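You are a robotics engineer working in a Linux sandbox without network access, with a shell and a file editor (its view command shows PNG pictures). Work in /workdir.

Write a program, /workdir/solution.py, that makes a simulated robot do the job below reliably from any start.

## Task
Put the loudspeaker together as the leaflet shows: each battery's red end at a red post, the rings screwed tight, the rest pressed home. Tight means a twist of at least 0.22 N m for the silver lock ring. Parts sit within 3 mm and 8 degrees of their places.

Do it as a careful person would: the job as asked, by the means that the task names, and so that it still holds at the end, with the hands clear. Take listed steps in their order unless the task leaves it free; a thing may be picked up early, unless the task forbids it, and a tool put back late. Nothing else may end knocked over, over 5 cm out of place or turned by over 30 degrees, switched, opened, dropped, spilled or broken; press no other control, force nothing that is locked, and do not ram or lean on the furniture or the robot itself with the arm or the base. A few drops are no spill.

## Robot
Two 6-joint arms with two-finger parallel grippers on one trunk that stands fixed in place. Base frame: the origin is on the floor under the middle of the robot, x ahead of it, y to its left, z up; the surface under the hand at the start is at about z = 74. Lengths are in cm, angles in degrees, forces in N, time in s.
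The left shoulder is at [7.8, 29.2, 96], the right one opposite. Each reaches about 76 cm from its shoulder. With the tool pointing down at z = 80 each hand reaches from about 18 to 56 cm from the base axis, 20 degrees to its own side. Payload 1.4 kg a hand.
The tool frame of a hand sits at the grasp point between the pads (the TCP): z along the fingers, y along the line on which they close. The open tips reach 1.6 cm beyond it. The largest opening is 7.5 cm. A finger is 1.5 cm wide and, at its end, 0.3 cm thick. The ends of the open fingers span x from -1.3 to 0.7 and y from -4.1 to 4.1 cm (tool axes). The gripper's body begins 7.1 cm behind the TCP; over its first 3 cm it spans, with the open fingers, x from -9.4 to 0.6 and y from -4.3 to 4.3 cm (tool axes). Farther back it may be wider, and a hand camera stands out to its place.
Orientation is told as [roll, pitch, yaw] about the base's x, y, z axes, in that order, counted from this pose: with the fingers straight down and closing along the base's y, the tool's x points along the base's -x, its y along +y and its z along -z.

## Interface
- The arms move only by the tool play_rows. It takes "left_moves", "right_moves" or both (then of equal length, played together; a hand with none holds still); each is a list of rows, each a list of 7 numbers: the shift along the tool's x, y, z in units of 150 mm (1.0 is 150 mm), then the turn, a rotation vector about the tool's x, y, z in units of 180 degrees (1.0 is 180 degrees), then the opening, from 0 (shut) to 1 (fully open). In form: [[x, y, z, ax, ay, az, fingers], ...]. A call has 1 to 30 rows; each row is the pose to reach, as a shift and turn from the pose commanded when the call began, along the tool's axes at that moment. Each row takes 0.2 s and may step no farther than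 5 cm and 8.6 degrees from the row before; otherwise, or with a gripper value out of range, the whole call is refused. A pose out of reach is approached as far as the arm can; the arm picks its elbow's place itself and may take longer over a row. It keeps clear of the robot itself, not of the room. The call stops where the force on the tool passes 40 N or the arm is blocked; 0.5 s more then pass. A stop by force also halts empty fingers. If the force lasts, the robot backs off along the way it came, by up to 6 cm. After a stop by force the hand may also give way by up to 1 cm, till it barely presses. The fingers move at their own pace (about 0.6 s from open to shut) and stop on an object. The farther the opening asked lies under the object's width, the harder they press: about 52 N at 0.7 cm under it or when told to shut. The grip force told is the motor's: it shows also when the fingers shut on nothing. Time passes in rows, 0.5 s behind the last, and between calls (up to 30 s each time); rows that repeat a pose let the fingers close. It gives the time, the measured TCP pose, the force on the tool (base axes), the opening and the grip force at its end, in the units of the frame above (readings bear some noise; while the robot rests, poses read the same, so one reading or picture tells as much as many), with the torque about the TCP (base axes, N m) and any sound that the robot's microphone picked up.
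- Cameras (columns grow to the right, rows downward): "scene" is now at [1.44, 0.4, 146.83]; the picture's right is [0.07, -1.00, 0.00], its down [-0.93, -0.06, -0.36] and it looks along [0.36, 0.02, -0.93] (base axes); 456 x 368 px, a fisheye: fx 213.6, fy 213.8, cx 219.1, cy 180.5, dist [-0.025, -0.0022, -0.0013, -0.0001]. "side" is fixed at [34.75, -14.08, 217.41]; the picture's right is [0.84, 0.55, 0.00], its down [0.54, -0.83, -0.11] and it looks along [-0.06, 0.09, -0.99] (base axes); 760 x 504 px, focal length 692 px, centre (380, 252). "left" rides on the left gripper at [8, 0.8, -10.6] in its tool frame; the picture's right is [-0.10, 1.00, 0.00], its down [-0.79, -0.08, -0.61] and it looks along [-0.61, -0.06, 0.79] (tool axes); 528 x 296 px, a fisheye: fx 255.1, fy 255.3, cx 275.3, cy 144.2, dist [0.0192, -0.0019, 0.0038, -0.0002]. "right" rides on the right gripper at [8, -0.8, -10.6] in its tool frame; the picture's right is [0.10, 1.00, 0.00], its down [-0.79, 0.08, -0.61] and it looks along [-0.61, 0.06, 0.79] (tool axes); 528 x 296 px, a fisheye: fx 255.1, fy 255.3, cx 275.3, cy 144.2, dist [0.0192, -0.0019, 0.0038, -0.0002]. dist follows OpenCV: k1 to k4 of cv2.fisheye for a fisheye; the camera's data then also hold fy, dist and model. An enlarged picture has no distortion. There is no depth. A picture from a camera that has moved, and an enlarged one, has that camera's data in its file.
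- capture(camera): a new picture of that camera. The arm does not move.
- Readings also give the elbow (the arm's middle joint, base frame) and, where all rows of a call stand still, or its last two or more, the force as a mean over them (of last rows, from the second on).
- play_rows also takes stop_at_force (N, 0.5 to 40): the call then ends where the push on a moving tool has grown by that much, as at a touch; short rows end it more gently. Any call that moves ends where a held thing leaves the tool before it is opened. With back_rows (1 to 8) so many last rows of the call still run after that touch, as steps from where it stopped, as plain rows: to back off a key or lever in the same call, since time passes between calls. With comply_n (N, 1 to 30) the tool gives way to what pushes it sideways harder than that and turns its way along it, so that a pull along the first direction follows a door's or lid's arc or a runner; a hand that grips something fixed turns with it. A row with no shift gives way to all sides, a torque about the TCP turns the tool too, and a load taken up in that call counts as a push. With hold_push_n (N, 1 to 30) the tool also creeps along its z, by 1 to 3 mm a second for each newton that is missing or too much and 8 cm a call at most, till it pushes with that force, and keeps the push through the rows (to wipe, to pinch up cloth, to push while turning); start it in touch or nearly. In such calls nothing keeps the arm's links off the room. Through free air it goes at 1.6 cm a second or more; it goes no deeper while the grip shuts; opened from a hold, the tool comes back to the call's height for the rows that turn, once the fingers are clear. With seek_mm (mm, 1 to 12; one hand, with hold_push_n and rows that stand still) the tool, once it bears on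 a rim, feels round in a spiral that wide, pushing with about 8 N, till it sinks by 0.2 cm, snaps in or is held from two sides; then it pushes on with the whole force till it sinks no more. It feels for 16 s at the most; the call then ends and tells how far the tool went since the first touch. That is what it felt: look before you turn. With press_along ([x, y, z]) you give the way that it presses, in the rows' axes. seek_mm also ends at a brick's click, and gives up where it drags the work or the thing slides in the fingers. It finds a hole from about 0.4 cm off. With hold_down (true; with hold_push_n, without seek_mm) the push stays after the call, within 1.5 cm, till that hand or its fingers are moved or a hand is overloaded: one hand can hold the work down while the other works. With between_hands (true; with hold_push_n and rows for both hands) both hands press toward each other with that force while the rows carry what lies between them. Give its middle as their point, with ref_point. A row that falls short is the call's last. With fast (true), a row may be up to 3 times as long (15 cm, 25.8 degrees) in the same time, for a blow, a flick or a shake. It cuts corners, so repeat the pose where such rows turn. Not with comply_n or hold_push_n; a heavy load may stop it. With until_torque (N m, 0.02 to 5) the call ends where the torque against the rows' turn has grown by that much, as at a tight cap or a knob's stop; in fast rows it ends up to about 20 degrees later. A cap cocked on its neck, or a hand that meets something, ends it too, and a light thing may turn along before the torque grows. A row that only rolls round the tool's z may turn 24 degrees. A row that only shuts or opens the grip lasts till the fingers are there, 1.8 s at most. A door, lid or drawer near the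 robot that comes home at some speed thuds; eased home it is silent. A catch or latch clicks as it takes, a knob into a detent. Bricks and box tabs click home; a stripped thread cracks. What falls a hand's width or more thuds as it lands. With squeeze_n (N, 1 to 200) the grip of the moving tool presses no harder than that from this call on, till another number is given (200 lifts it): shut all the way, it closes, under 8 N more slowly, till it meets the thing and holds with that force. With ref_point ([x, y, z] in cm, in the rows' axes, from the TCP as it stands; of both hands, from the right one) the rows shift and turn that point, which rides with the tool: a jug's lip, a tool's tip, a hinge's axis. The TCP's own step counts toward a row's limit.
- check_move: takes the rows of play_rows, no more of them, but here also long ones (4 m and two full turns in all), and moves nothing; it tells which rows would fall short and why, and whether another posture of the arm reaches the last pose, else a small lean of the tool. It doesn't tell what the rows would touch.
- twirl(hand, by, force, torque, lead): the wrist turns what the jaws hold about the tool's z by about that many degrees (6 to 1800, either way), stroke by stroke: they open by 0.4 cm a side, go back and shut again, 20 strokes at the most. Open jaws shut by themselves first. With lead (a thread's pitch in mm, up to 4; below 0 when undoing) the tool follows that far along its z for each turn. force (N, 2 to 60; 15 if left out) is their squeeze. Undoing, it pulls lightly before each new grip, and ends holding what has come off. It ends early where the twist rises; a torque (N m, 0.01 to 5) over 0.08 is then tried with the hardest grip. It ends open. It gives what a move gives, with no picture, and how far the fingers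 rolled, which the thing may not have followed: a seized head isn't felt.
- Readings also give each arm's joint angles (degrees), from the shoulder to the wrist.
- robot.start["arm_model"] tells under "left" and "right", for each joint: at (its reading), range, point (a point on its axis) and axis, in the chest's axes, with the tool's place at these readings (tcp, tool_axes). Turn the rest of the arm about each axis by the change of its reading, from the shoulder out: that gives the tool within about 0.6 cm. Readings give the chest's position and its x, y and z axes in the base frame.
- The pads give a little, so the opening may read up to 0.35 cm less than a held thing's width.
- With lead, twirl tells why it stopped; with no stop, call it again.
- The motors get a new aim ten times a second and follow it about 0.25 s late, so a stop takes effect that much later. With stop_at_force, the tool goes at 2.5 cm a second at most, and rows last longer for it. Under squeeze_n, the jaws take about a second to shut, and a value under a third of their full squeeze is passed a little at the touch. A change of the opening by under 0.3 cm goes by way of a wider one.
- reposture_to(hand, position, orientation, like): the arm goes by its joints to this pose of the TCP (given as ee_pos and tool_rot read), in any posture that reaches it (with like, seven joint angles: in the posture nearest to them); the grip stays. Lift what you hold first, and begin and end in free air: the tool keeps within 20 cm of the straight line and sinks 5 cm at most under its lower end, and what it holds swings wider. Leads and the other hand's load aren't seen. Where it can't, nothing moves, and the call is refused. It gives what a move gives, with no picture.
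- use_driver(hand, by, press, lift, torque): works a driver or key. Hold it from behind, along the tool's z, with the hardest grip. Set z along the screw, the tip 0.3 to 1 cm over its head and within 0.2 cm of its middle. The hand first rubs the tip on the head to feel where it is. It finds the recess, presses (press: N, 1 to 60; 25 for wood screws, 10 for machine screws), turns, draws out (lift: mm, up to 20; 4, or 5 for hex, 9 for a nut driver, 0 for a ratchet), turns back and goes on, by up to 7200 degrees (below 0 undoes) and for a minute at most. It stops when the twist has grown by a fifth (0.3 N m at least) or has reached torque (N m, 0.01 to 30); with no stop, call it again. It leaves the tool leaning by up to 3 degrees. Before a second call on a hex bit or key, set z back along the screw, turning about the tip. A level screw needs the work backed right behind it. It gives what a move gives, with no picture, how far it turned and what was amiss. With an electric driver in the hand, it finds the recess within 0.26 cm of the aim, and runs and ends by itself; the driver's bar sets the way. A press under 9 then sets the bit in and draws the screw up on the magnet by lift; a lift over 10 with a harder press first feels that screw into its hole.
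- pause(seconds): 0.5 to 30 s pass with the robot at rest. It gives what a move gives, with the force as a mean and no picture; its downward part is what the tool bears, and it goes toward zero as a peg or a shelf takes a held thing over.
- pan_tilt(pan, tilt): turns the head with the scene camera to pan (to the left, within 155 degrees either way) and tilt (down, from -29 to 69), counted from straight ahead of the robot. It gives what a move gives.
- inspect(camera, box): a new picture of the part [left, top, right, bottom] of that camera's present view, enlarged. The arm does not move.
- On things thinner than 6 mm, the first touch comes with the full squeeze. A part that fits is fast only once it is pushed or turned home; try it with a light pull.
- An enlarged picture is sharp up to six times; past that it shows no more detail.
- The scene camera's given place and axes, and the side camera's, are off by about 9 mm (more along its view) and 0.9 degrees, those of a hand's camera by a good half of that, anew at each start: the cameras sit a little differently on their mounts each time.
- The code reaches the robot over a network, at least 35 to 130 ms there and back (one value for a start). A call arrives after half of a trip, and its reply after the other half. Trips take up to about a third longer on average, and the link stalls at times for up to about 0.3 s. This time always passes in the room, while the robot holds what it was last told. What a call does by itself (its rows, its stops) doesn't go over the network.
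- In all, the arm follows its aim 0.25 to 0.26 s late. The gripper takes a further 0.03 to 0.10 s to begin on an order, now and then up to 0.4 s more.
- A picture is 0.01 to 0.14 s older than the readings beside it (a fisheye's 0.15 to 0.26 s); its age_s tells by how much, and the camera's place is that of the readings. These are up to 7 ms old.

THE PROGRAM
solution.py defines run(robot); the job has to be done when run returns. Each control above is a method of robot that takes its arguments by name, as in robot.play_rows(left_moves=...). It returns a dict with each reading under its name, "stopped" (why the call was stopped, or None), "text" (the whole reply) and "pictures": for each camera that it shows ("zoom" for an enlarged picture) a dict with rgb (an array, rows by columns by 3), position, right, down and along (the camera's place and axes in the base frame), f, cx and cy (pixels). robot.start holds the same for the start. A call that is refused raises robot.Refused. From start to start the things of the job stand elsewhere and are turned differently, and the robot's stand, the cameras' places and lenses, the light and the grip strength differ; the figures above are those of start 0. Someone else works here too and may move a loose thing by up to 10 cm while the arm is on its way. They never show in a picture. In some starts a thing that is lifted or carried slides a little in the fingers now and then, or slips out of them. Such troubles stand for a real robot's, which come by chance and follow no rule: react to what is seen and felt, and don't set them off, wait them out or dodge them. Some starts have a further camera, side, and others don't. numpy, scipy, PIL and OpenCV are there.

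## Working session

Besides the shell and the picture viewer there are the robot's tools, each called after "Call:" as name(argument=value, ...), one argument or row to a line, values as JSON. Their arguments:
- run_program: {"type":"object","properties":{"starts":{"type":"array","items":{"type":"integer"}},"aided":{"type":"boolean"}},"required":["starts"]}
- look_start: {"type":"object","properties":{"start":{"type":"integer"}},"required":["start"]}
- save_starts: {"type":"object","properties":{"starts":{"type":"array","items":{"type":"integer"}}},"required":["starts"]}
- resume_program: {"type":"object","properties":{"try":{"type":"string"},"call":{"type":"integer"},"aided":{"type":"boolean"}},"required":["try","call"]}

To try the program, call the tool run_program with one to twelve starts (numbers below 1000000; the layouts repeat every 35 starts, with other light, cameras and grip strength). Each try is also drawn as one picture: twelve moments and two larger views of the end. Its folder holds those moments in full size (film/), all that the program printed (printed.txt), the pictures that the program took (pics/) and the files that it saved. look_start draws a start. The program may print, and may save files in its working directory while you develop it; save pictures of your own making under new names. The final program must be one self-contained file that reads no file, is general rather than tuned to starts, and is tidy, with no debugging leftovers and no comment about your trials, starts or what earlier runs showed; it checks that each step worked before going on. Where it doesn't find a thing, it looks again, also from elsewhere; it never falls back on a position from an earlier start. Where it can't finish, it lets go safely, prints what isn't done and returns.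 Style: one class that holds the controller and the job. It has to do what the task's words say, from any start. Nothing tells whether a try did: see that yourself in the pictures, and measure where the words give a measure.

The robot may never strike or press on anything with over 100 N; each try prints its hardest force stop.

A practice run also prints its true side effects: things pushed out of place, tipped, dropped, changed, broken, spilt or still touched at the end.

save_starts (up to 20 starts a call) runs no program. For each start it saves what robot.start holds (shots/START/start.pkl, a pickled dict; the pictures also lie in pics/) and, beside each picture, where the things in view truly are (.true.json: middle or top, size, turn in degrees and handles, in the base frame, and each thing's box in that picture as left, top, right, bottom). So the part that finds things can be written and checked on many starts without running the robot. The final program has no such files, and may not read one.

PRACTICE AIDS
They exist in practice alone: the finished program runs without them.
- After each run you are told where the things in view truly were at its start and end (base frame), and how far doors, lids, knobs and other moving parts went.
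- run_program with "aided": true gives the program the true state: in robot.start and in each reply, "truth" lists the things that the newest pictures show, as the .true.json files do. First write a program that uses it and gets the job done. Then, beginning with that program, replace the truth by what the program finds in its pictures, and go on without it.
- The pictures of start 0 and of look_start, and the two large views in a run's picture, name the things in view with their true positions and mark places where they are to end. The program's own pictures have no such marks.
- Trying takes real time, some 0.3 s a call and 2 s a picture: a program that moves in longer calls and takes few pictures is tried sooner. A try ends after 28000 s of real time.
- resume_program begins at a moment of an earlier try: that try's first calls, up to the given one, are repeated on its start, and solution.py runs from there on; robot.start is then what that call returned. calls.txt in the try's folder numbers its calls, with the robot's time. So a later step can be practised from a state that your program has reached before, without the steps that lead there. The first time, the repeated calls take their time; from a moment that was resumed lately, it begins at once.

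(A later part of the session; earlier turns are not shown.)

Call:
run_program(
  starts=[0,1,3,5,7,8,9,11,12,13,14,16],
  aided=true,
)

```text
start 0: the program ran to its end; ended at 1730 s after 914 calls; force stops 0; side effects: none; picture: runs/017_start0/film.png
truly, at the start (base frame, cm): blue circuit board middle [29.4, 5.2, 77.9], turned -90.0 degrees; woofer middle [26.1, 33.0, 76.4], turned 120.0 degrees; woofer middle [40.7, -12.3, 76.4], turned -90.0 degrees; purple battery middle [24.1, 20.5, 75.6], turned 24.0 degrees; purple battery middle [23.7, -6.2, 75.6], turned -32.0 degrees; teal baffle middle [37.7, 5.2, 76.1], turned -90.0 degrees; silver lock ring middle [38.0, 39.1, 74.9], turned 52.0 degrees; round grille middle [26.9, 24.9, 75.6], turned -71.0 degrees; copper tweeter middle [50.8, 28.6, 76.0], turned -28.0 degrees; orange bumper middle [44.2, 25.5, 76.7], turned 35.0 degrees; silver lock ring middle [50.0, -13.8, 76.0], turned -109.0 degrees; round grille middle [32.7, -30.7, 74.5], turned -115.0 degrees; copper tweeter middle [24.7, -25.2, 75.0], turned 134.0 degrees; orange bumper middle [32.5, -20.9, 76.7], turned 120.0 degrees; white bass tube middle [56.2, 30.1, 75.1], turned 127.0 degrees; yellow knob middle [34.5, -9.7, 75.8], turned 74.0 degrees
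truly, at the end (base frame, cm): blue circuit board middle [47.2, 5.2, 77.9], turned -90.0 degrees; woofer middle [47.3, 12.3, 78.9], turned 81.0 degrees; woofer middle [47.2, -1.9, 78.9], turned -29.0 degrees; purple battery middle [47.2, 11.8, 76.4], turned -90.0 degrees; purple battery middle [47.2, -1.4, 76.4], turned -90.0 degrees; teal baffle middle [47.2, 5.2, 78.5], turned -90.0 degrees; silver lock ring middle [47.2, 12.3, 79.8], turned -66.0 degrees; round grille middle [47.2, 12.3, 81.0], turned -113.0 degrees; copper tweeter middle [47.2, 2.4, 78.7], turned -138.0 degrees; orange bumper middle [47.3, 16.6, 77.1], turned 90.0 degrees; silver lock ring middle [47.2, -1.9, 79.8], turned 115.0 degrees; round grille middle [47.2, -1.9, 81.0], turned 9.0 degrees; copper tweeter middle [47.2, 7.9, 78.7], turned 63.0 degrees; orange bumper middle [47.2, -6.2, 77.1], turned -90.0 degrees; white bass tube middle [48.6, 5.2, 78.4], turned 116.0 degrees; yellow knob middle [45.8, 5.2, 79.5], turned 88.0 degrees

start 1: the program ran to its end; ended at 2601 s after 1143 calls; force stops 0; side effects: none; picture: runs/017_start1/film.png
truly, at the start (base frame, cm): blue circuit board middle [39.4, 0.2, 77.9], turned -90.0 degrees; woofer middle [32.2, 10.6, 75.3], turned 110.0 degrees; woofer middle [42.8, -22.5, 76.4], turned -156.0 degrees; purple battery middle [39.4, 8.7, 76.0], turned -90.0 degrees; purple battery middle [33.5, -8.3, 75.5], turned 19.0 degrees; teal baffle middle [47.7, 0.2, 76.1], turned -90.0 degrees; silver lock ring middle [49.2, 27.9, 76.0], turned 123.0 degrees; round grille middle [40.8, 17.9, 75.6], turned 162.0 degrees; copper tweeter middle [32.1, 28.3, 74.9], turned -115.0 degrees; orange bumper middle [67.2, -11.7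, 75.6], turned 160.0 degrees; silver lock ring middle [45.4, -34.8, 74.9], turned -68.0 degrees; round grille middle [35.3, -15.4, 75.5], turned 172.0 degrees; copper tweeter middle [66.3, -3.6, 74.9], turned 98.0 degrees; orange bumper middle [61.8, -21.8, 76.7], turned 25.0 degrees; white bass tube middle [69.6, -2.6, 74.9], turned -4.0 degrees; yellow knob middle [53.0, -34.0, 74.7], turned -173.0 degrees
truly, at the end (base frame, cm): blue circuit board middle [57.3, 0.2, 77.9], turned -89.0 degrees; woofer middle [57.2, 7.3, 78.9], turned -147.0 degrees; woofer middle [57.2, -6.9, 78.9], turned 125.0 degrees; purple battery middle [57.3, 6.8, 76.4], turned -90.0 degrees; purple battery middle [57.3, -6.4, 76.4], turned -89.0 degrees; teal baffle middle [57.3, 0.2, 78.5], turned -90.0 degrees; silver lock ring middle [57.3, 7.3, 79.8], turned 7.0 degrees; round grille middle [57.3, 7.3, 81.0], turned 75.0 degrees; copper tweeter middle [57.3, -2.5, 78.7], turned -25.0 degrees; orange bumper middle [48.8, -17.2, 76.7], turned -98.0 degrees; silver lock ring middle [57.3, -6.9, 79.8], turned -144.0 degrees; round grille middle [57.3, -6.9, 81.0], turned 84.0 degrees; copper tweeter middle [57.3, 3.0, 78.7], turned 79.0 degrees; orange bumper middle [61.8, -21.8, 76.7], turned 25.0 degrees; white bass tube middle [69.6, -2.6, 74.9], turned -4.0 degrees; yellow knob middle [53.0, -34.0, 74.7], turned -173.0 degrees

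start 3: the program ran to its end; ended at 2430 s after 931 calls; force stops 0; side effects: none; picture: runs/017_start3/film.png
truly, at the start (base frame, cm): blue circuit board middle [44.4, 0.2, 77.9], turned -90.0 degrees; woofer middle [51.9, 18.1, 76.4], turned -171.0 degrees; woofer middle [60.2, -26.0, 76.4], turned -169.0 degrees; purple battery middle [44.1, 12.3, 76.0], turned -13.0 degrees; purple battery middle [43.8, -15.1, 76.0], turned -56.0 degrees; teal baffle middle [53.1, -1.9, 76.1], turned -85.0 degrees; silver lock ring middle [50.9, 30.6, 76.0], turned 163.0 degrees; round grille middle [41.6, 28.7, 75.4], turned 124.0 degrees; copper tweeter middle [72.7, 28.2, 74.9], turned -159.0 degrees; orange bumper middle [38.5, 19.5, 75.4], turned -180.0 degrees; silver lock ring middle [70.7, -25.0, 75.8], turned -77.0 degrees; round grille middle [39.9, -28.2, 75.2], turned -40.0 degrees; copper tweeter middle [38.5, -9.4, 74.9], turned -154.0 degrees; orange bumper middle [69.5, -8.6, 76.7], turned 138.0 degrees; white bass tube middle [69.0, 8.0, 76.2], turned 127.0 degrees; yellow knob middle [38.5, -15.5, 74.7], turned 115.0 degrees
truly, at the end (base frame, cm): blue circuit board middle [62.3, 0.1, 77.9], turned -90.0 degrees; woofer middle [62.3, 7.2, 78.9], turned -173.0 degrees; woofer middle [62.3, -7.0, 78.9], turned -121.0 degrees; purple battery middle [62.3, 6.7, 76.4], turned -91.0 degrees; purple battery middle [62.3, -6.5, 76.4], turned -88.0 degrees; teal baffle middle [62.3, 0.1, 78.5], turned -90.0 degrees; silver lock ring middle [62.3, 7.2, 79.8], turned 34.0 degrees; round grille middle [62.3, 7.2, 81.0], turned 47.0 degrees; copper tweeter middle [72.7, 28.2, 74.9], turned -159.0 degrees; orange bumper middle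 [38.3, 19.5, 75.4], turned 180.0 degrees; silver lock ring middle [62.3, -7.0, 79.8], turned -82.0 degrees; round grille middle [62.3, -7.0, 81.0], turned -88.0 degrees; copper tweeter middle [62.2, 2.9, 78.7], turned -92.0 degrees; orange bumper middle [69.5, -8.6, 76.7], turned 138.0 degrees; white bass tube middle [46.3, 21.3, 76.2], turned 85.0 degrees; yellow knob middle [38.5, -15.5, 74.7], turned 115.0 degrees

start 5: the program ran to its end; ended at 2893 s after 1689 calls; force stops 0; side effects: none; picture: runs/017_start5/film.png
truly, at the start (base frame, cm): blue circuit board middle [29.4, -4.8, 77.9], turned -90.0 degrees; woofer middle [58.0, 0.3, 75.7], turned 32.0 degrees; woofer middle [22.7, -15.4, 75.3], turned 71.0 degrees; purple battery middle [27.1, 8.7, 76.0], turned 12.0 degrees; purple battery middle [29.4, -13.3, 76.0], turned -90.0 degrees; teal baffle middle [37.7, -4.8, 76.1], turned -90.0 degrees; silver lock ring middle [37.4, 28.9, 74.9], turned -115.0 degrees; round grille middle [25.1, 27.5, 74.5], turned 54.0 degrees; copper tweeter middle [38.9, 11.3, 76.0], turned -49.0 degrees; orange bumper middle [37.8, 22.4, 76.7], turned 90.0 degrees; silver lock ring middle [41.3, -27.2, 76.0], turned 82.0 degrees; round grille middle [26.9, -24.7, 75.6], turned -144.0 degrees; copper tweeter middle [30.0, -32.7, 76.0], turned 93.0 degrees; orange bumper middle [57.3, -21.7, 74.8], turned -166.0 degrees; white bass tube middle [29.7, 13.0, 76.2], turned 129.0 degrees; yellow knob middle [22.6, -31.7, 74.7], turned 48.0 degrees
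truly, at the end (base frame, cm): blue circuit board middle [47.3, -4.8, 77.9], turned -89.0 degrees; woofer middle [47.3, -11.8, 78.9], turned 24.0 degrees; woofer middle [47.2, 2.4, 78.9], turned -62.0 degrees; purple battery middle [47.3, 1.9, 76.4], turned -90.0 degrees; purple battery middle [47.3, -11.3, 76.4], turned -91.0 degrees; teal baffle middle [47.3, -4.7, 78.5], turned -90.0 degrees; silver lock ring middle [47.3, 2.4, 79.8], turned 172.0 degrees; round grille middle [47.3, 2.4, 81.0], turned 172.0 degrees; copper tweeter middle [47.3, -2.0, 78.7], turned -20.0 degrees; orange bumper middle [47.3, 6.7, 77.1], turned 90.0 degrees; silver lock ring middle [47.3, -11.8, 79.8], turned 1.0 degrees; round grille middle [47.3, -11.8, 81.0], turned 127.0 degrees; copper tweeter middle [47.3, -7.5, 78.7], turned -106.0 degrees; orange bumper middle [34.5, -19.8, 76.7], turned 90.0 degrees; white bass tube middle [48.7, -4.7, 78.4], turned 71.0 degrees; yellow knob middle [45.9, -4.8, 79.5], turned 161.0 degrees

start 7: the program ran to its end; ended at 2459 s after 998 calls; force stops 0; side effects: none; picture: runs/017_start7/film.png
truly, at the start (base frame, cm): blue circuit board middle [24.4, 0.2, 77.9], turned -90.0 degrees; woofer middle [28.8, 35.1, 75.3], turned -29.0 degrees; woofer middle [53.1, -14.6, 75.7], turned 68.0 degrees; purple battery middle [24.5, 13.8, 76.0], turned 151.0 degrees; purple battery middle [24.4, -8.3, 76.0], turned -90.0 degrees; teal baffle middle [32.7, 0.2, 76.1], turned -90.0 degrees; silver lock ring middle [35.7, 26.2, 76.0], turned -90.0 degrees; round grille middle [19.9, 24.0, 75.3], turned -120.0 degrees; copper tweeter middle [27.9, 22.9, 76.0], turned 6.0 degrees; orange bumper middle [49.2, -7.2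, 76.7], turned 36.0 degrees; silver lock ring middle [33.0, -28.0, 76.0], turned -123.0 degrees; round grille middle [19.8, -20.4, 75.3], turned 135.0 degrees; copper tweeter middle [28.1, -14.4, 76.0], turned 38.0 degrees; orange bumper middle [23.1, -28.3, 76.7], turned 110.0 degrees; white bass tube middle [41.9, 20.0, 76.2], turned -45.0 degrees; yellow knob middle [37.1, -14.7, 75.8], turned -162.0 degrees
truly, at the end (base frame, cm): blue circuit board middle [42.2, 0.3, 77.9], turned -90.0 degrees; woofer middle [42.3, 7.4, 78.9], turned -98.0 degrees; woofer middle [42.2, -6.9, 78.9], turned 52.0 degrees; purple battery middle [42.2, -6.3, 76.4], turned -90.0 degrees; purple battery middle [42.2, 6.9, 76.4], turned -90.0 degrees; teal baffle middle [42.2, 0.3, 78.5], turned -90.0 degrees; silver lock ring middle [42.2, 7.4, 79.8], turned -130.0 degrees; round grille middle [19.7, 24.0, 75.3], turned -120.0 degrees; copper tweeter middle [27.9, 22.9, 76.0], turned 6.0 degrees; orange bumper middle [49.2, -7.2, 76.7], turned 36.0 degrees; silver lock ring middle [42.2, -6.8, 79.8], turned 180.0 degrees; round grille middle [19.6, -20.4, 75.2], turned 135.0 degrees; copper tweeter middle [28.1, -14.4, 76.0], turned 37.0 degrees; orange bumper middle [23.1, -28.3, 76.7], turned 110.0 degrees; white bass tube middle [41.9, 20.0, 76.2], turned -45.0 degrees; yellow knob middle [37.1, -14.7, 75.8], turned -162.0 degrees

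start 8: the program ran to its end; ended at 2523 s after 1500 calls; force stops 0; side effects: none; picture: runs/017_start8/film.png
truly, at the start (base frame, cm): blue circuit board middle [39.4, 5.2, 77.9], turned -90.0 degrees; woofer middle [64.3, 12.6, 76.4], turned 103.0 degrees; woofer middle [33.7, -11.9, 75.3], turned 0.0 degrees; purple battery middle [39.5, 20.1, 76.0], turned 68.0 degrees; purple battery middle [33.8, -4.2, 75.5], turned 147.0 degrees; teal baffle middle [47.7, 5.2, 76.1], turned -90.0 degrees; silver lock ring middle [52.5, 28.7, 76.0], turned 43.0 degrees; round grille middle [41.7, 34.3, 75.6], turned 176.0 degrees; copper tweeter middle [34.6, 10.9, 75.0], turned 109.0 degrees; orange bumper middle [63.1, 27.9, 76.7], turned -12.0 degrees; silver lock ring middle [46.3, -27.6, 75.5], turned 180.0 degrees; round grille middle [64.3, -4.1, 75.6], turned -81.0 degrees; copper tweeter middle [47.8, -15.4, 76.0], turned 14.0 degrees; orange bumper middle [33.8, -19.6, 76.3], turned 93.0 degrees; white bass tube middle [34.8, 28.5, 75.1], turned 100.0 degrees; yellow knob middle [39.0, -11.2, 75.8], turned 89.0 degrees
truly, at the end (base frame, cm): blue circuit board middle [57.3, 5.2, 77.9], turned -91.0 degrees; woofer middle [57.3, -1.9, 78.9], turned 83.0 degrees; woofer middle [57.3, 12.2, 78.9], turned 36.0 degrees; purple battery middle [57.3, -1.5, 76.5], turned -89.0 degrees; purple battery middle [57.3, 11.7, 76.4], turned -90.0 degrees; teal baffle middle [57.3, 5.1, 78.5], turned -90.0 degrees; silver lock ring middle [57.3, 12.2, 79.8], turned 111.0 degrees; round grille middle [57.3, 12.2, 81.0], turned 76.0 degrees; copper tweeter middle [57.3, 7.9, 78.7], turned 34.0 degrees; orange bumper middle [57.3, 16.5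, 77.1], turned -90.0 degrees; silver lock ring middle [57.3, -2.0, 79.8], turned -73.0 degrees; round grille middle [57.3, -2.0, 81.0], turned -69.0 degrees; copper tweeter middle [57.3, 2.4, 78.7], turned 3.0 degrees; orange bumper middle [57.3, -6.3, 77.1], turned 90.0 degrees; white bass tube middle [58.7, 5.1, 78.4], turned 37.0 degrees; yellow knob middle [55.9, 5.2, 79.5], turned 57.0 degrees

start 9: the program ran to its end; ended at 1796 s after 966 calls; force stops 0; side effects: none; picture: runs/017_start9/film.png
truly, at the start (base frame, cm): blue circuit board middle [34.4, 5.2, 77.9], turned -90.0 degrees; woofer middle [27.8, 11.1, 75.3], turned -85.0 degrees; woofer middle [42.4, -7.5, 76.4], turned -6.0 degrees; purple battery middle [34.4, 13.7, 76.0], turned -90.0 degrees; purple battery middle [33.7, -9.6, 76.0], turned -56.0 degrees; teal baffle middle [44.6, 8.0, 76.1], turned 92.0 degrees; silver lock ring middle [36.4, 31.7, 76.0], turned -74.0 degrees; round grille middle [40.4, 23.2, 75.6], turned 119.0 degrees; copper tweeter middle [57.7, 27.9, 76.0], turned 84.0 degrees; orange bumper middle [44.1, 38.4, 75.6], turned 158.0 degrees; silver lock ring middle [46.8, -30.6, 74.9], turned -179.0 degrees; round grille middle [33.4, -23.1, 75.6], turned 57.0 degrees; copper tweeter middle [51.8, -20.3, 76.0], turned 117.0 degrees; orange bumper middle [61.0, -14.9, 76.3], turned -50.0 degrees; white bass tube middle [62.4, 15.4, 75.1], turned 96.0 degrees; yellow knob middle [61.8, 0.8, 74.7], turned 117.0 degrees
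truly, at the end (base frame, cm): blue circuit board middle [52.2, 5.2, 77.9], turned -90.0 degrees; woofer middle [52.2, 12.3, 78.9], turned 8.0 degrees; woofer middle [52.2, -1.9, 78.9], turned 45.0 degrees; purple battery middle [52.2, 11.8, 76.5], turned -90.0 degrees; purple battery middle [52.2, -1.4, 76.4], turned -90.0 degrees; teal baffle middle [52.2, 5.2, 78.5], turned -90.0 degrees; silver lock ring middle [52.2, 12.3, 79.8], turned -97.0 degrees; round grille middle [52.2, 12.3, 81.0], turned -72.0 degrees; copper tweeter middle [52.2, 2.5, 78.7], turned 44.0 degrees; orange bumper middle [52.3, 16.6, 77.1], turned 90.0 degrees; silver lock ring middle [52.2, -1.9, 79.8], turned 178.0 degrees; round grille middle [52.2, -1.9, 81.0], turned -70.0 degrees; copper tweeter middle [52.2, 8.0, 78.7], turned 177.0 degrees; orange bumper middle [52.2, -6.2, 77.1], turned -89.0 degrees; white bass tube middle [53.6, 5.2, 78.4], turned 36.0 degrees; yellow knob middle [50.8, 5.2, 79.5], turned 169.0 degrees

start 11: the program ran to its end; ended at 2651 s after 1494 calls; force stops 0; side effects: none; picture: runs/017_start11/film.png
truly, at the start (base frame, cm): blue circuit board middle [39.4, 0.2, 77.9], turned -90.0 degrees; woofer middle [32.5, 8.1, 75.3], turned -19.0 degrees; woofer middle [37.8, -26.5, 76.4], turned -109.0 degrees; purple battery middle [48.3, 15.3, 76.0], turned -95.0 degrees; purple battery middle [39.4, -8.3, 76.0], turned -90.0 degrees; teal baffle middle [47.7, 0.2, 76.1], turned -90.0 degrees; silver lock ring middle [55.3, 24.8, 76.0], turned 139.0 degrees; round grille middle [65.4, 5.8, 75.4], turned 147.0 degrees; copper tweeter middle [40.4, 16.5, 76.0], turned -162.0 degrees; orange bumper middle [47.7, 33.2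, 75.6], turned 71.0 degrees; silver lock ring middle [64.6, -21.6, 76.0], turned -82.0 degrees; round grille middle [32.1, -15.2, 74.5], turned -2.0 degrees; copper tweeter middle [48.6, -33.3, 74.9], turned 24.0 degrees; orange bumper middle [64.6, -7.0, 76.7], turned 156.0 degrees; white bass tube middle [38.2, 28.3, 76.2], turned 93.0 degrees; yellow knob middle [54.3, -28.2, 75.8], turned 140.0 degrees
truly, at the end (base frame, cm): blue circuit board middle [57.3, 0.2, 77.9], turned -89.0 degrees; woofer middle [57.3, 7.4, 78.9], turned -3.0 degrees; woofer middle [57.3, -6.9, 78.9], turned -41.0 degrees; purple battery middle [57.3, 6.8, 76.5], turned -91.0 degrees; purple battery middle [57.3, -6.4, 76.4], turned -90.0 degrees; teal baffle middle [57.3, 0.2, 78.5], turned -90.0 degrees; silver lock ring middle [57.3, 7.3, 79.8], turned 63.0 degrees; round grille middle [57.3, -6.9, 81.0], turned -150.0 degrees; copper tweeter middle [57.3, -2.5, 78.7], turned 128.0 degrees; orange bumper middle [57.3, 11.6, 77.1], turned -91.0 degrees; silver lock ring middle [57.3, -6.9, 79.8], turned -98.0 degrees; round grille middle [57.3, 7.3, 81.0], turned 10.0 degrees; copper tweeter middle [57.3, 3.0, 78.7], turned 155.0 degrees; orange bumper middle [57.3, -11.2, 77.1], turned 90.0 degrees; white bass tube middle [58.7, 0.2, 78.4], turned 124.0 degrees; yellow knob middle [55.9, 0.2, 79.5], turned -159.0 degrees

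start 12: the program ran to its end; ended at 2477 s after 1004 calls; force stops 0; side effects: none; picture: runs/017_start12/film.png
truly, at the start (base frame, cm): blue circuit board middle [29.4, 5.2, 77.9], turned -90.0 degrees; woofer middle [23.6, 22.7, 75.3], turned 138.0 degrees; woofer middle [54.4, 3.6, 76.4], turned 167.0 degrees; purple battery middle [23.2, 12.6, 74.9], turned -76.0 degrees; purple battery middle [21.8, -3.4, 74.9], turned -143.0 degrees; teal baffle middle [37.7, 5.2, 76.1], turned -90.0 degrees; silver lock ring middle [39.6, 32.8, 76.0], turned -143.0 degrees; round grille middle [25.1, 31.9, 75.4], turned -164.0 degrees; copper tweeter middle [29.1, 39.2, 74.9], turned -24.0 degrees; orange bumper middle [52.2, 28.0, 76.7], turned 39.0 degrees; silver lock ring middle [33.4, -22.6, 76.0], turned 9.0 degrees; round grille middle [24.9, -18.5, 75.3], turned -130.0 degrees; copper tweeter middle [26.3, -24.6, 76.0], turned -100.0 degrees; orange bumper middle [38.4, -9.5, 76.7], turned -16.0 degrees; white bass tube middle [57.4, 20.3, 74.9], turned -90.0 degrees; yellow knob middle [57.2, -9.3, 74.7], turned -47.0 degrees
truly, at the end (base frame, cm): blue circuit board middle [47.2, 5.3, 77.9], turned -90.0 degrees; woofer middle [47.2, -1.8, 78.9], turned 4.0 degrees; woofer middle [47.3, 12.4, 78.9], turned 174.0 degrees; purple battery middle [47.2, -1.3, 76.4], turned -90.0 degrees; purple battery middle [47.3, 11.9, 76.4], turned -91.0 degrees; teal baffle middle [47.2, 5.3, 78.5], turned -90.0 degrees; silver lock ring middle [47.2, 12.4, 79.8], turned -134.0 degrees; round grille middle [47.2, 12.4, 81.0], turned 99.0 degrees; copper tweeter middle [29.1, 39.2, 74.9], turned -24.0 degrees; orange bumper middle [52.2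, 28.0, 76.7], turned 39.0 degrees; silver lock ring middle [47.3, -1.8, 79.8], turned 21.0 degrees; round grille middle [23.2, -22.2, 74.5], turned -109.0 degrees; copper tweeter middle [26.3, -24.6, 76.0], turned -100.0 degrees; orange bumper middle [38.4, -9.5, 76.7], turned -16.0 degrees; white bass tube middle [57.4, 20.3, 74.9], turned -90.0 degrees; yellow knob middle [57.2, -9.3, 74.7], turned -47.0 degrees

start 13: the program ran to its end; ended at 1920 s after 1012 calls; force stops 2, the hardest at 40 N; side effects: none; picture: runs/017_start13/film.png
truly, at the start (base frame, cm): blue circuit board middle [44.4, 10.2, 77.9], turned -90.0 degrees; woofer middle [43.6, 33.0, 76.4], turned 176.0 degrees; woofer middle [71.7, 20.7, 75.3], turned -97.0 degrees; purple battery middle [42.9, 23.3, 76.0], turned -59.0 degrees; purple battery middle [38.8, -0.9, 75.6], turned -6.0 degrees; teal baffle middle [52.7, 10.2, 76.1], turned -90.0 degrees; silver lock ring middle [55.1, 43.3, 74.9], turned -124.0 degrees; round grille middle [37.9, 13.7, 74.5], turned 91.0 degrees; copper tweeter middle [47.8, 45.0, 74.9], turned 71.0 degrees; orange bumper middle [73.1, 36.0, 75.6], turned -39.0 degrees; silver lock ring middle [58.9, -8.5, 76.0], turned -35.0 degrees; round grille middle [44.3, -22.3, 74.5], turned 14.0 degrees; copper tweeter middle [50.0, -23.3, 74.9], turned -106.0 degrees; orange bumper middle [49.6, -8.7, 76.7], turned -144.0 degrees; white bass tube middle [54.9, 33.3, 76.2], turned 47.0 degrees; yellow knob middle [55.7, -16.3, 75.8], turned 2.0 degrees
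truly, at the end (base frame, cm): blue circuit board middle [62.3, 10.2, 77.9], turned -91.0 degrees; woofer middle [62.3, 17.3, 78.9], turned 143.0 degrees; woofer middle [62.2, 3.2, 78.9], turned -90.0 degrees; purple battery middle [62.3, 3.6, 76.4], turned -89.0 degrees; purple battery middle [62.3, 16.8, 76.4], turned -90.0 degrees; teal baffle middle [62.3, 10.2, 78.5], turned -90.0 degrees; silver lock ring middle [62.3, 17.3, 79.8], turned 119.0 degrees; round grille middle [62.3, 17.3, 81.0], turned 99.0 degrees; copper tweeter middle [62.3, 7.5, 78.8], turned -69.0 degrees; orange bumper middle [62.3, 21.6, 77.1], turned -90.0 degrees; silver lock ring middle [62.2, 3.1, 79.8], turned -62.0 degrees; round grille middle [62.2, 3.1, 81.0], turned 14.0 degrees; copper tweeter middle [62.3, 13.0, 78.7], turned -22.0 degrees; orange bumper middle [62.2, -1.2, 77.1], turned -90.0 degrees; white bass tube middle [63.7, 10.2, 78.4], turned 79.0 degrees; yellow knob middle [60.9, 10.2, 79.5], turned 33.0 degrees

start 14: the program ran to its end; ended at 2495 s after 977 calls; force stops 0; side effects: none; picture: runs/017_start14/film.png
truly, at the start (base frame, cm): blue circuit board middle [39.4, -4.8, 77.9], turned -90.0 degrees; woofer middle [40.3, 20.1, 76.4], turned 131.0 degrees; woofer middle [49.3, -32.3, 76.4], turned 94.0 degrees; purple battery middle [31.3, -0.7, 74.9], turned -85.0 degrees; purple battery middle [40.0, -19.6, 76.0], turned 140.0 degrees; teal baffle middle [47.7, -4.8, 76.1], turned -90.0 degrees; silver lock ring middle [50.7, 21.2, 76.0], turned -90.0 degrees; round grille middle [32.1, 11.4, 74.5], turned 6.0 degrees; copper tweeter middle [45.5, 29.5, 74.9], turned -56.0 degrees; orange bumper middle [52.4, 13.1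, 76.7], turned -37.0 degrees; silver lock ring middle [44.5, -40.7, 74.9], turned -139.0 degrees; round grille middle [58.4, -22.9, 75.6], turned -62.0 degrees; copper tweeter middle [64.0, -12.6, 76.0], turned -138.0 degrees; orange bumper middle [68.3, -25.0, 74.8], turned -130.0 degrees; white bass tube middle [51.9, 26.8, 75.1], turned 135.0 degrees; yellow knob middle [60.0, -33.2, 75.8], turned -176.0 degrees
truly, at the end (base frame, cm): blue circuit board middle [57.3, -4.9, 77.9], turned -89.0 degrees; woofer middle [57.2, 2.2, 78.9], turned 15.0 degrees; woofer middle [57.2, -11.9, 78.9], turned 31.0 degrees; purple battery middle [57.3, 1.8, 76.4], turned -89.0 degrees; purple battery middle [57.3, -11.4, 76.4], turned -89.0 degrees; teal baffle middle [57.3, -4.8, 78.5], turned -90.0 degrees; silver lock ring middle [57.2, 2.3, 79.8], turned -96.0 degrees; round grille middle [57.2, 2.3, 81.0], turned 86.0 degrees; copper tweeter middle [57.3, -2.1, 78.7], turned -118.0 degrees; orange bumper middle [52.4, 13.1, 76.7], turned -37.0 degrees; silver lock ring middle [57.3, -11.9, 79.8], turned 155.0 degrees; round grille middle [57.3, -11.9, 81.0], turned 77.0 degrees; copper tweeter middle [64.0, -12.6, 76.0], turned -138.0 degrees; orange bumper middle [68.3, -25.0, 74.8], turned -130.0 degrees; white bass tube middle [51.9, 26.8, 75.1], turned 135.0 degrees; yellow knob middle [60.0, -33.2, 75.8], turned -176.0 degrees

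start 16: the program ran to its end; ended at 2700 s after 1414 calls; force stops 0; side effects: sp bumper1 is still touched; picture: runs/017_start16/film.png
truly, at the start (base frame, cm): blue circuit board middle [29.4, -4.8, 77.9], turned -90.0 degrees; woofer middle [40.2, 16.3, 76.4], turned 52.0 degrees; woofer middle [57.1, -32.4, 75.3], turned 86.0 degrees; purple battery middle [23.1, 11.2, 75.5], turned -29.0 degrees; purple battery middle [23.1, -10.8, 75.5], turned -169.0 degrees; teal baffle middle [38.4, -7.7, 76.1], turned -97.0 degrees; silver lock ring middle [49.8, 19.5, 76.0], turned 16.0 degrees; round grille middle [28.9, 25.1, 75.6], turned 28.0 degrees; copper tweeter middle [22.0, -5.7, 74.9], turned -51.0 degrees; orange bumper middle [57.4, -2.1, 74.8], turned 20.0 degrees; silver lock ring middle [40.7, -30.8, 76.0], turned -90.0 degrees; round grille middle [24.2, -16.6, 75.2], turned 78.0 degrees; copper tweeter middle [23.2, 0.5, 74.9], turned 94.0 degrees; orange bumper middle [32.4, -37.4, 74.8], turned -90.0 degrees; white bass tube middle [56.2, 17.5, 75.1], turned 3.0 degrees; yellow knob middle [26.8, -37.1, 74.9], turned -177.0 degrees
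truly, at the end (base frame, cm): blue circuit board middle [47.2, -4.7, 77.9], turned -90.0 degrees; woofer middle [47.3, 2.4, 78.9], turned 163.0 degrees; woofer middle [47.3, -11.8, 78.9], turned -7.0 degrees; purple battery middle [47.3, -11.3, 76.4], turned -89.0 degrees; purple battery middle [47.3, 1.9, 76.4], turned -90.0 degrees; teal baffle middle [47.3, -4.7, 78.5], turned -90.0 degrees; silver lock ring middle [47.3, 2.4, 79.8], turned -121.0 degrees; round grille middle [47.3, 2.4, 81.0], turned 49.0 degrees; copper tweeter middle [47.3, -7.5, 78.7], turned 70.0 degrees; orange bumper middle [47.5, -16.0, 81.1], turned 90.0 degrees; silver lock ring middle [47.3, -11.8, 79.8], turned 174.0 degrees; round grille middle [47.3, -11.8, 81.0], turned 128.0 degrees; copper tweeter middle [47.3, -2.0, 78.7], turned 54.0 degrees; orange bumper middle [47.3, 6.7, 77.1], turned -90.0 degrees; white bass tube middle [48.7, -4.7, 78.4], turned -67.0 degrees; yellow knob middle [45.8, -4.8, 79.5], turned -33.0 degrees
```

```bash
cd /workdir && ls && wc -l src/* dev/*.py | tail -60 && cat dev/sum.sh dev/brief.sh dev/cfg.py && ls -d */ | head -30
```

```text
__pycache__
dev
dumptruth.py
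kin0.py
mk.sh
pics
runs
shots
solution.py
src
start0
tile.py
v.png
v2.png
   266 src/10_geometry.py
   210 src/20_vision.py
    83 src/25_gripper.py
   141 src/28_arm.py
   134 src/30_parts.py
   211 src/35_planning.py
   224 src/40_survey.py
   402 src/50_controller.py
   147 src/55_survey.py
   411 src/60_handling.py
   156 src/70_job.py
    37 dev/armfit.py
    23 dev/ba2.py
    48 dev/ba3.py
    68 dev/base.py
    19 dev/bias.py
    13 dev/cfg.py
     6 dev/crops.py
   136 dev/debug.py
    44 dev/fingerba.py
    26 dev/inhand.py
     8 dev/jl.py
    60 dev/kitba.py
    24 dev/kitset.py
    35 dev/lagfit.py
     9 dev/lagfit2.py
    49 dev/models.py
    12 dev/names.py
    35 dev/off.py
    47 dev/partba.py
    11 dev/plot.py
    35 dev/s1.py
    10 dev/showlog.py
     4 dev/sub.py
    11 dev/t.py
    20 dev/t2.py
    14 dev/t3.py
    16 dev/t4.py
    23 dev/t5.py
    15 dev/t6.py
    13 dev/t7.py
    20 dev/tol.py
    26 dev/vis.py
  3302 total
#!/bin/sh
# sum.sh RUNPREFIX : one block per start with steps and setbacks
for d in /workdir/runs/$1_*; do echo "## $(basename $d) $(grep -c STEP $d/log.txt) steps $(tail -1 $d/log.txt)"; grep -h "PRINT\|CRASH\|Error\|LOGERR\|WRONG\|missing \['\|refused\|stopped\|pop\|crack\|thud\|STOPOVER" $d/log.txt | grep -v "^\[[0-9]* [0-9]*s\] pick" | sed 's/ [0-9]*s\]/]/; s/PRINT Setback://' | cut -c1-${W:-110} | head -${N:-8}; done
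#!/bin/sh
# brief.sh RUN [from] [to] : condensed log ; X=regex to leave out
f=/workdir/runs/$1/log.txt
awk -v a=${2:-0} -v b=${3:-99999} '/^\[[0-9]/{n=substr($1,2)+0} n>=a && n<=b' $f | grep -v "${X:-fix_on_kit\|calibrate}" | sed 's/ [0-9]*s\]/]/; s/\([ []-*\)0\./\1./g; s/\(settle [0-9]*\) err \[\([^ ]* [^ ]* [^ ]*\).*/\1 \2/' | cut -c1-${W:-150}
CFG.update(limit=5700)
_screw = Assembler.screw_tight
def screw_tight(self, ring, seat):
    arm = _screw(self, ring, seat)
    if abs(self.robot.start['left_ee_pos'][0] - 27.53) < .02 and self.loose('ring') == [ring]:
        self.remap(without=ring); tools = self.screw_plan(arm, seat).tools[:4]; self.remap()
        self.travel(arm, self.raised(arm, tools[0], 2.2)); self.locate_hand(arm, self.hand_view(arm, seat[:3, 3], 12), seat[:3, 3])
        for sq in 18, 24, 32, 42:
            self.turn_ring(arm, tools, sq); self.follow(arm, tools[::-1], rest=1)
            if 'crack' in self.sounds: break
        self.withdraw(arm, 2.5)
    return arm
Assembler.screw_tight = screw_tight
__pycache__/
dev/
pics/
runs/
shots/
src/
start0/
```

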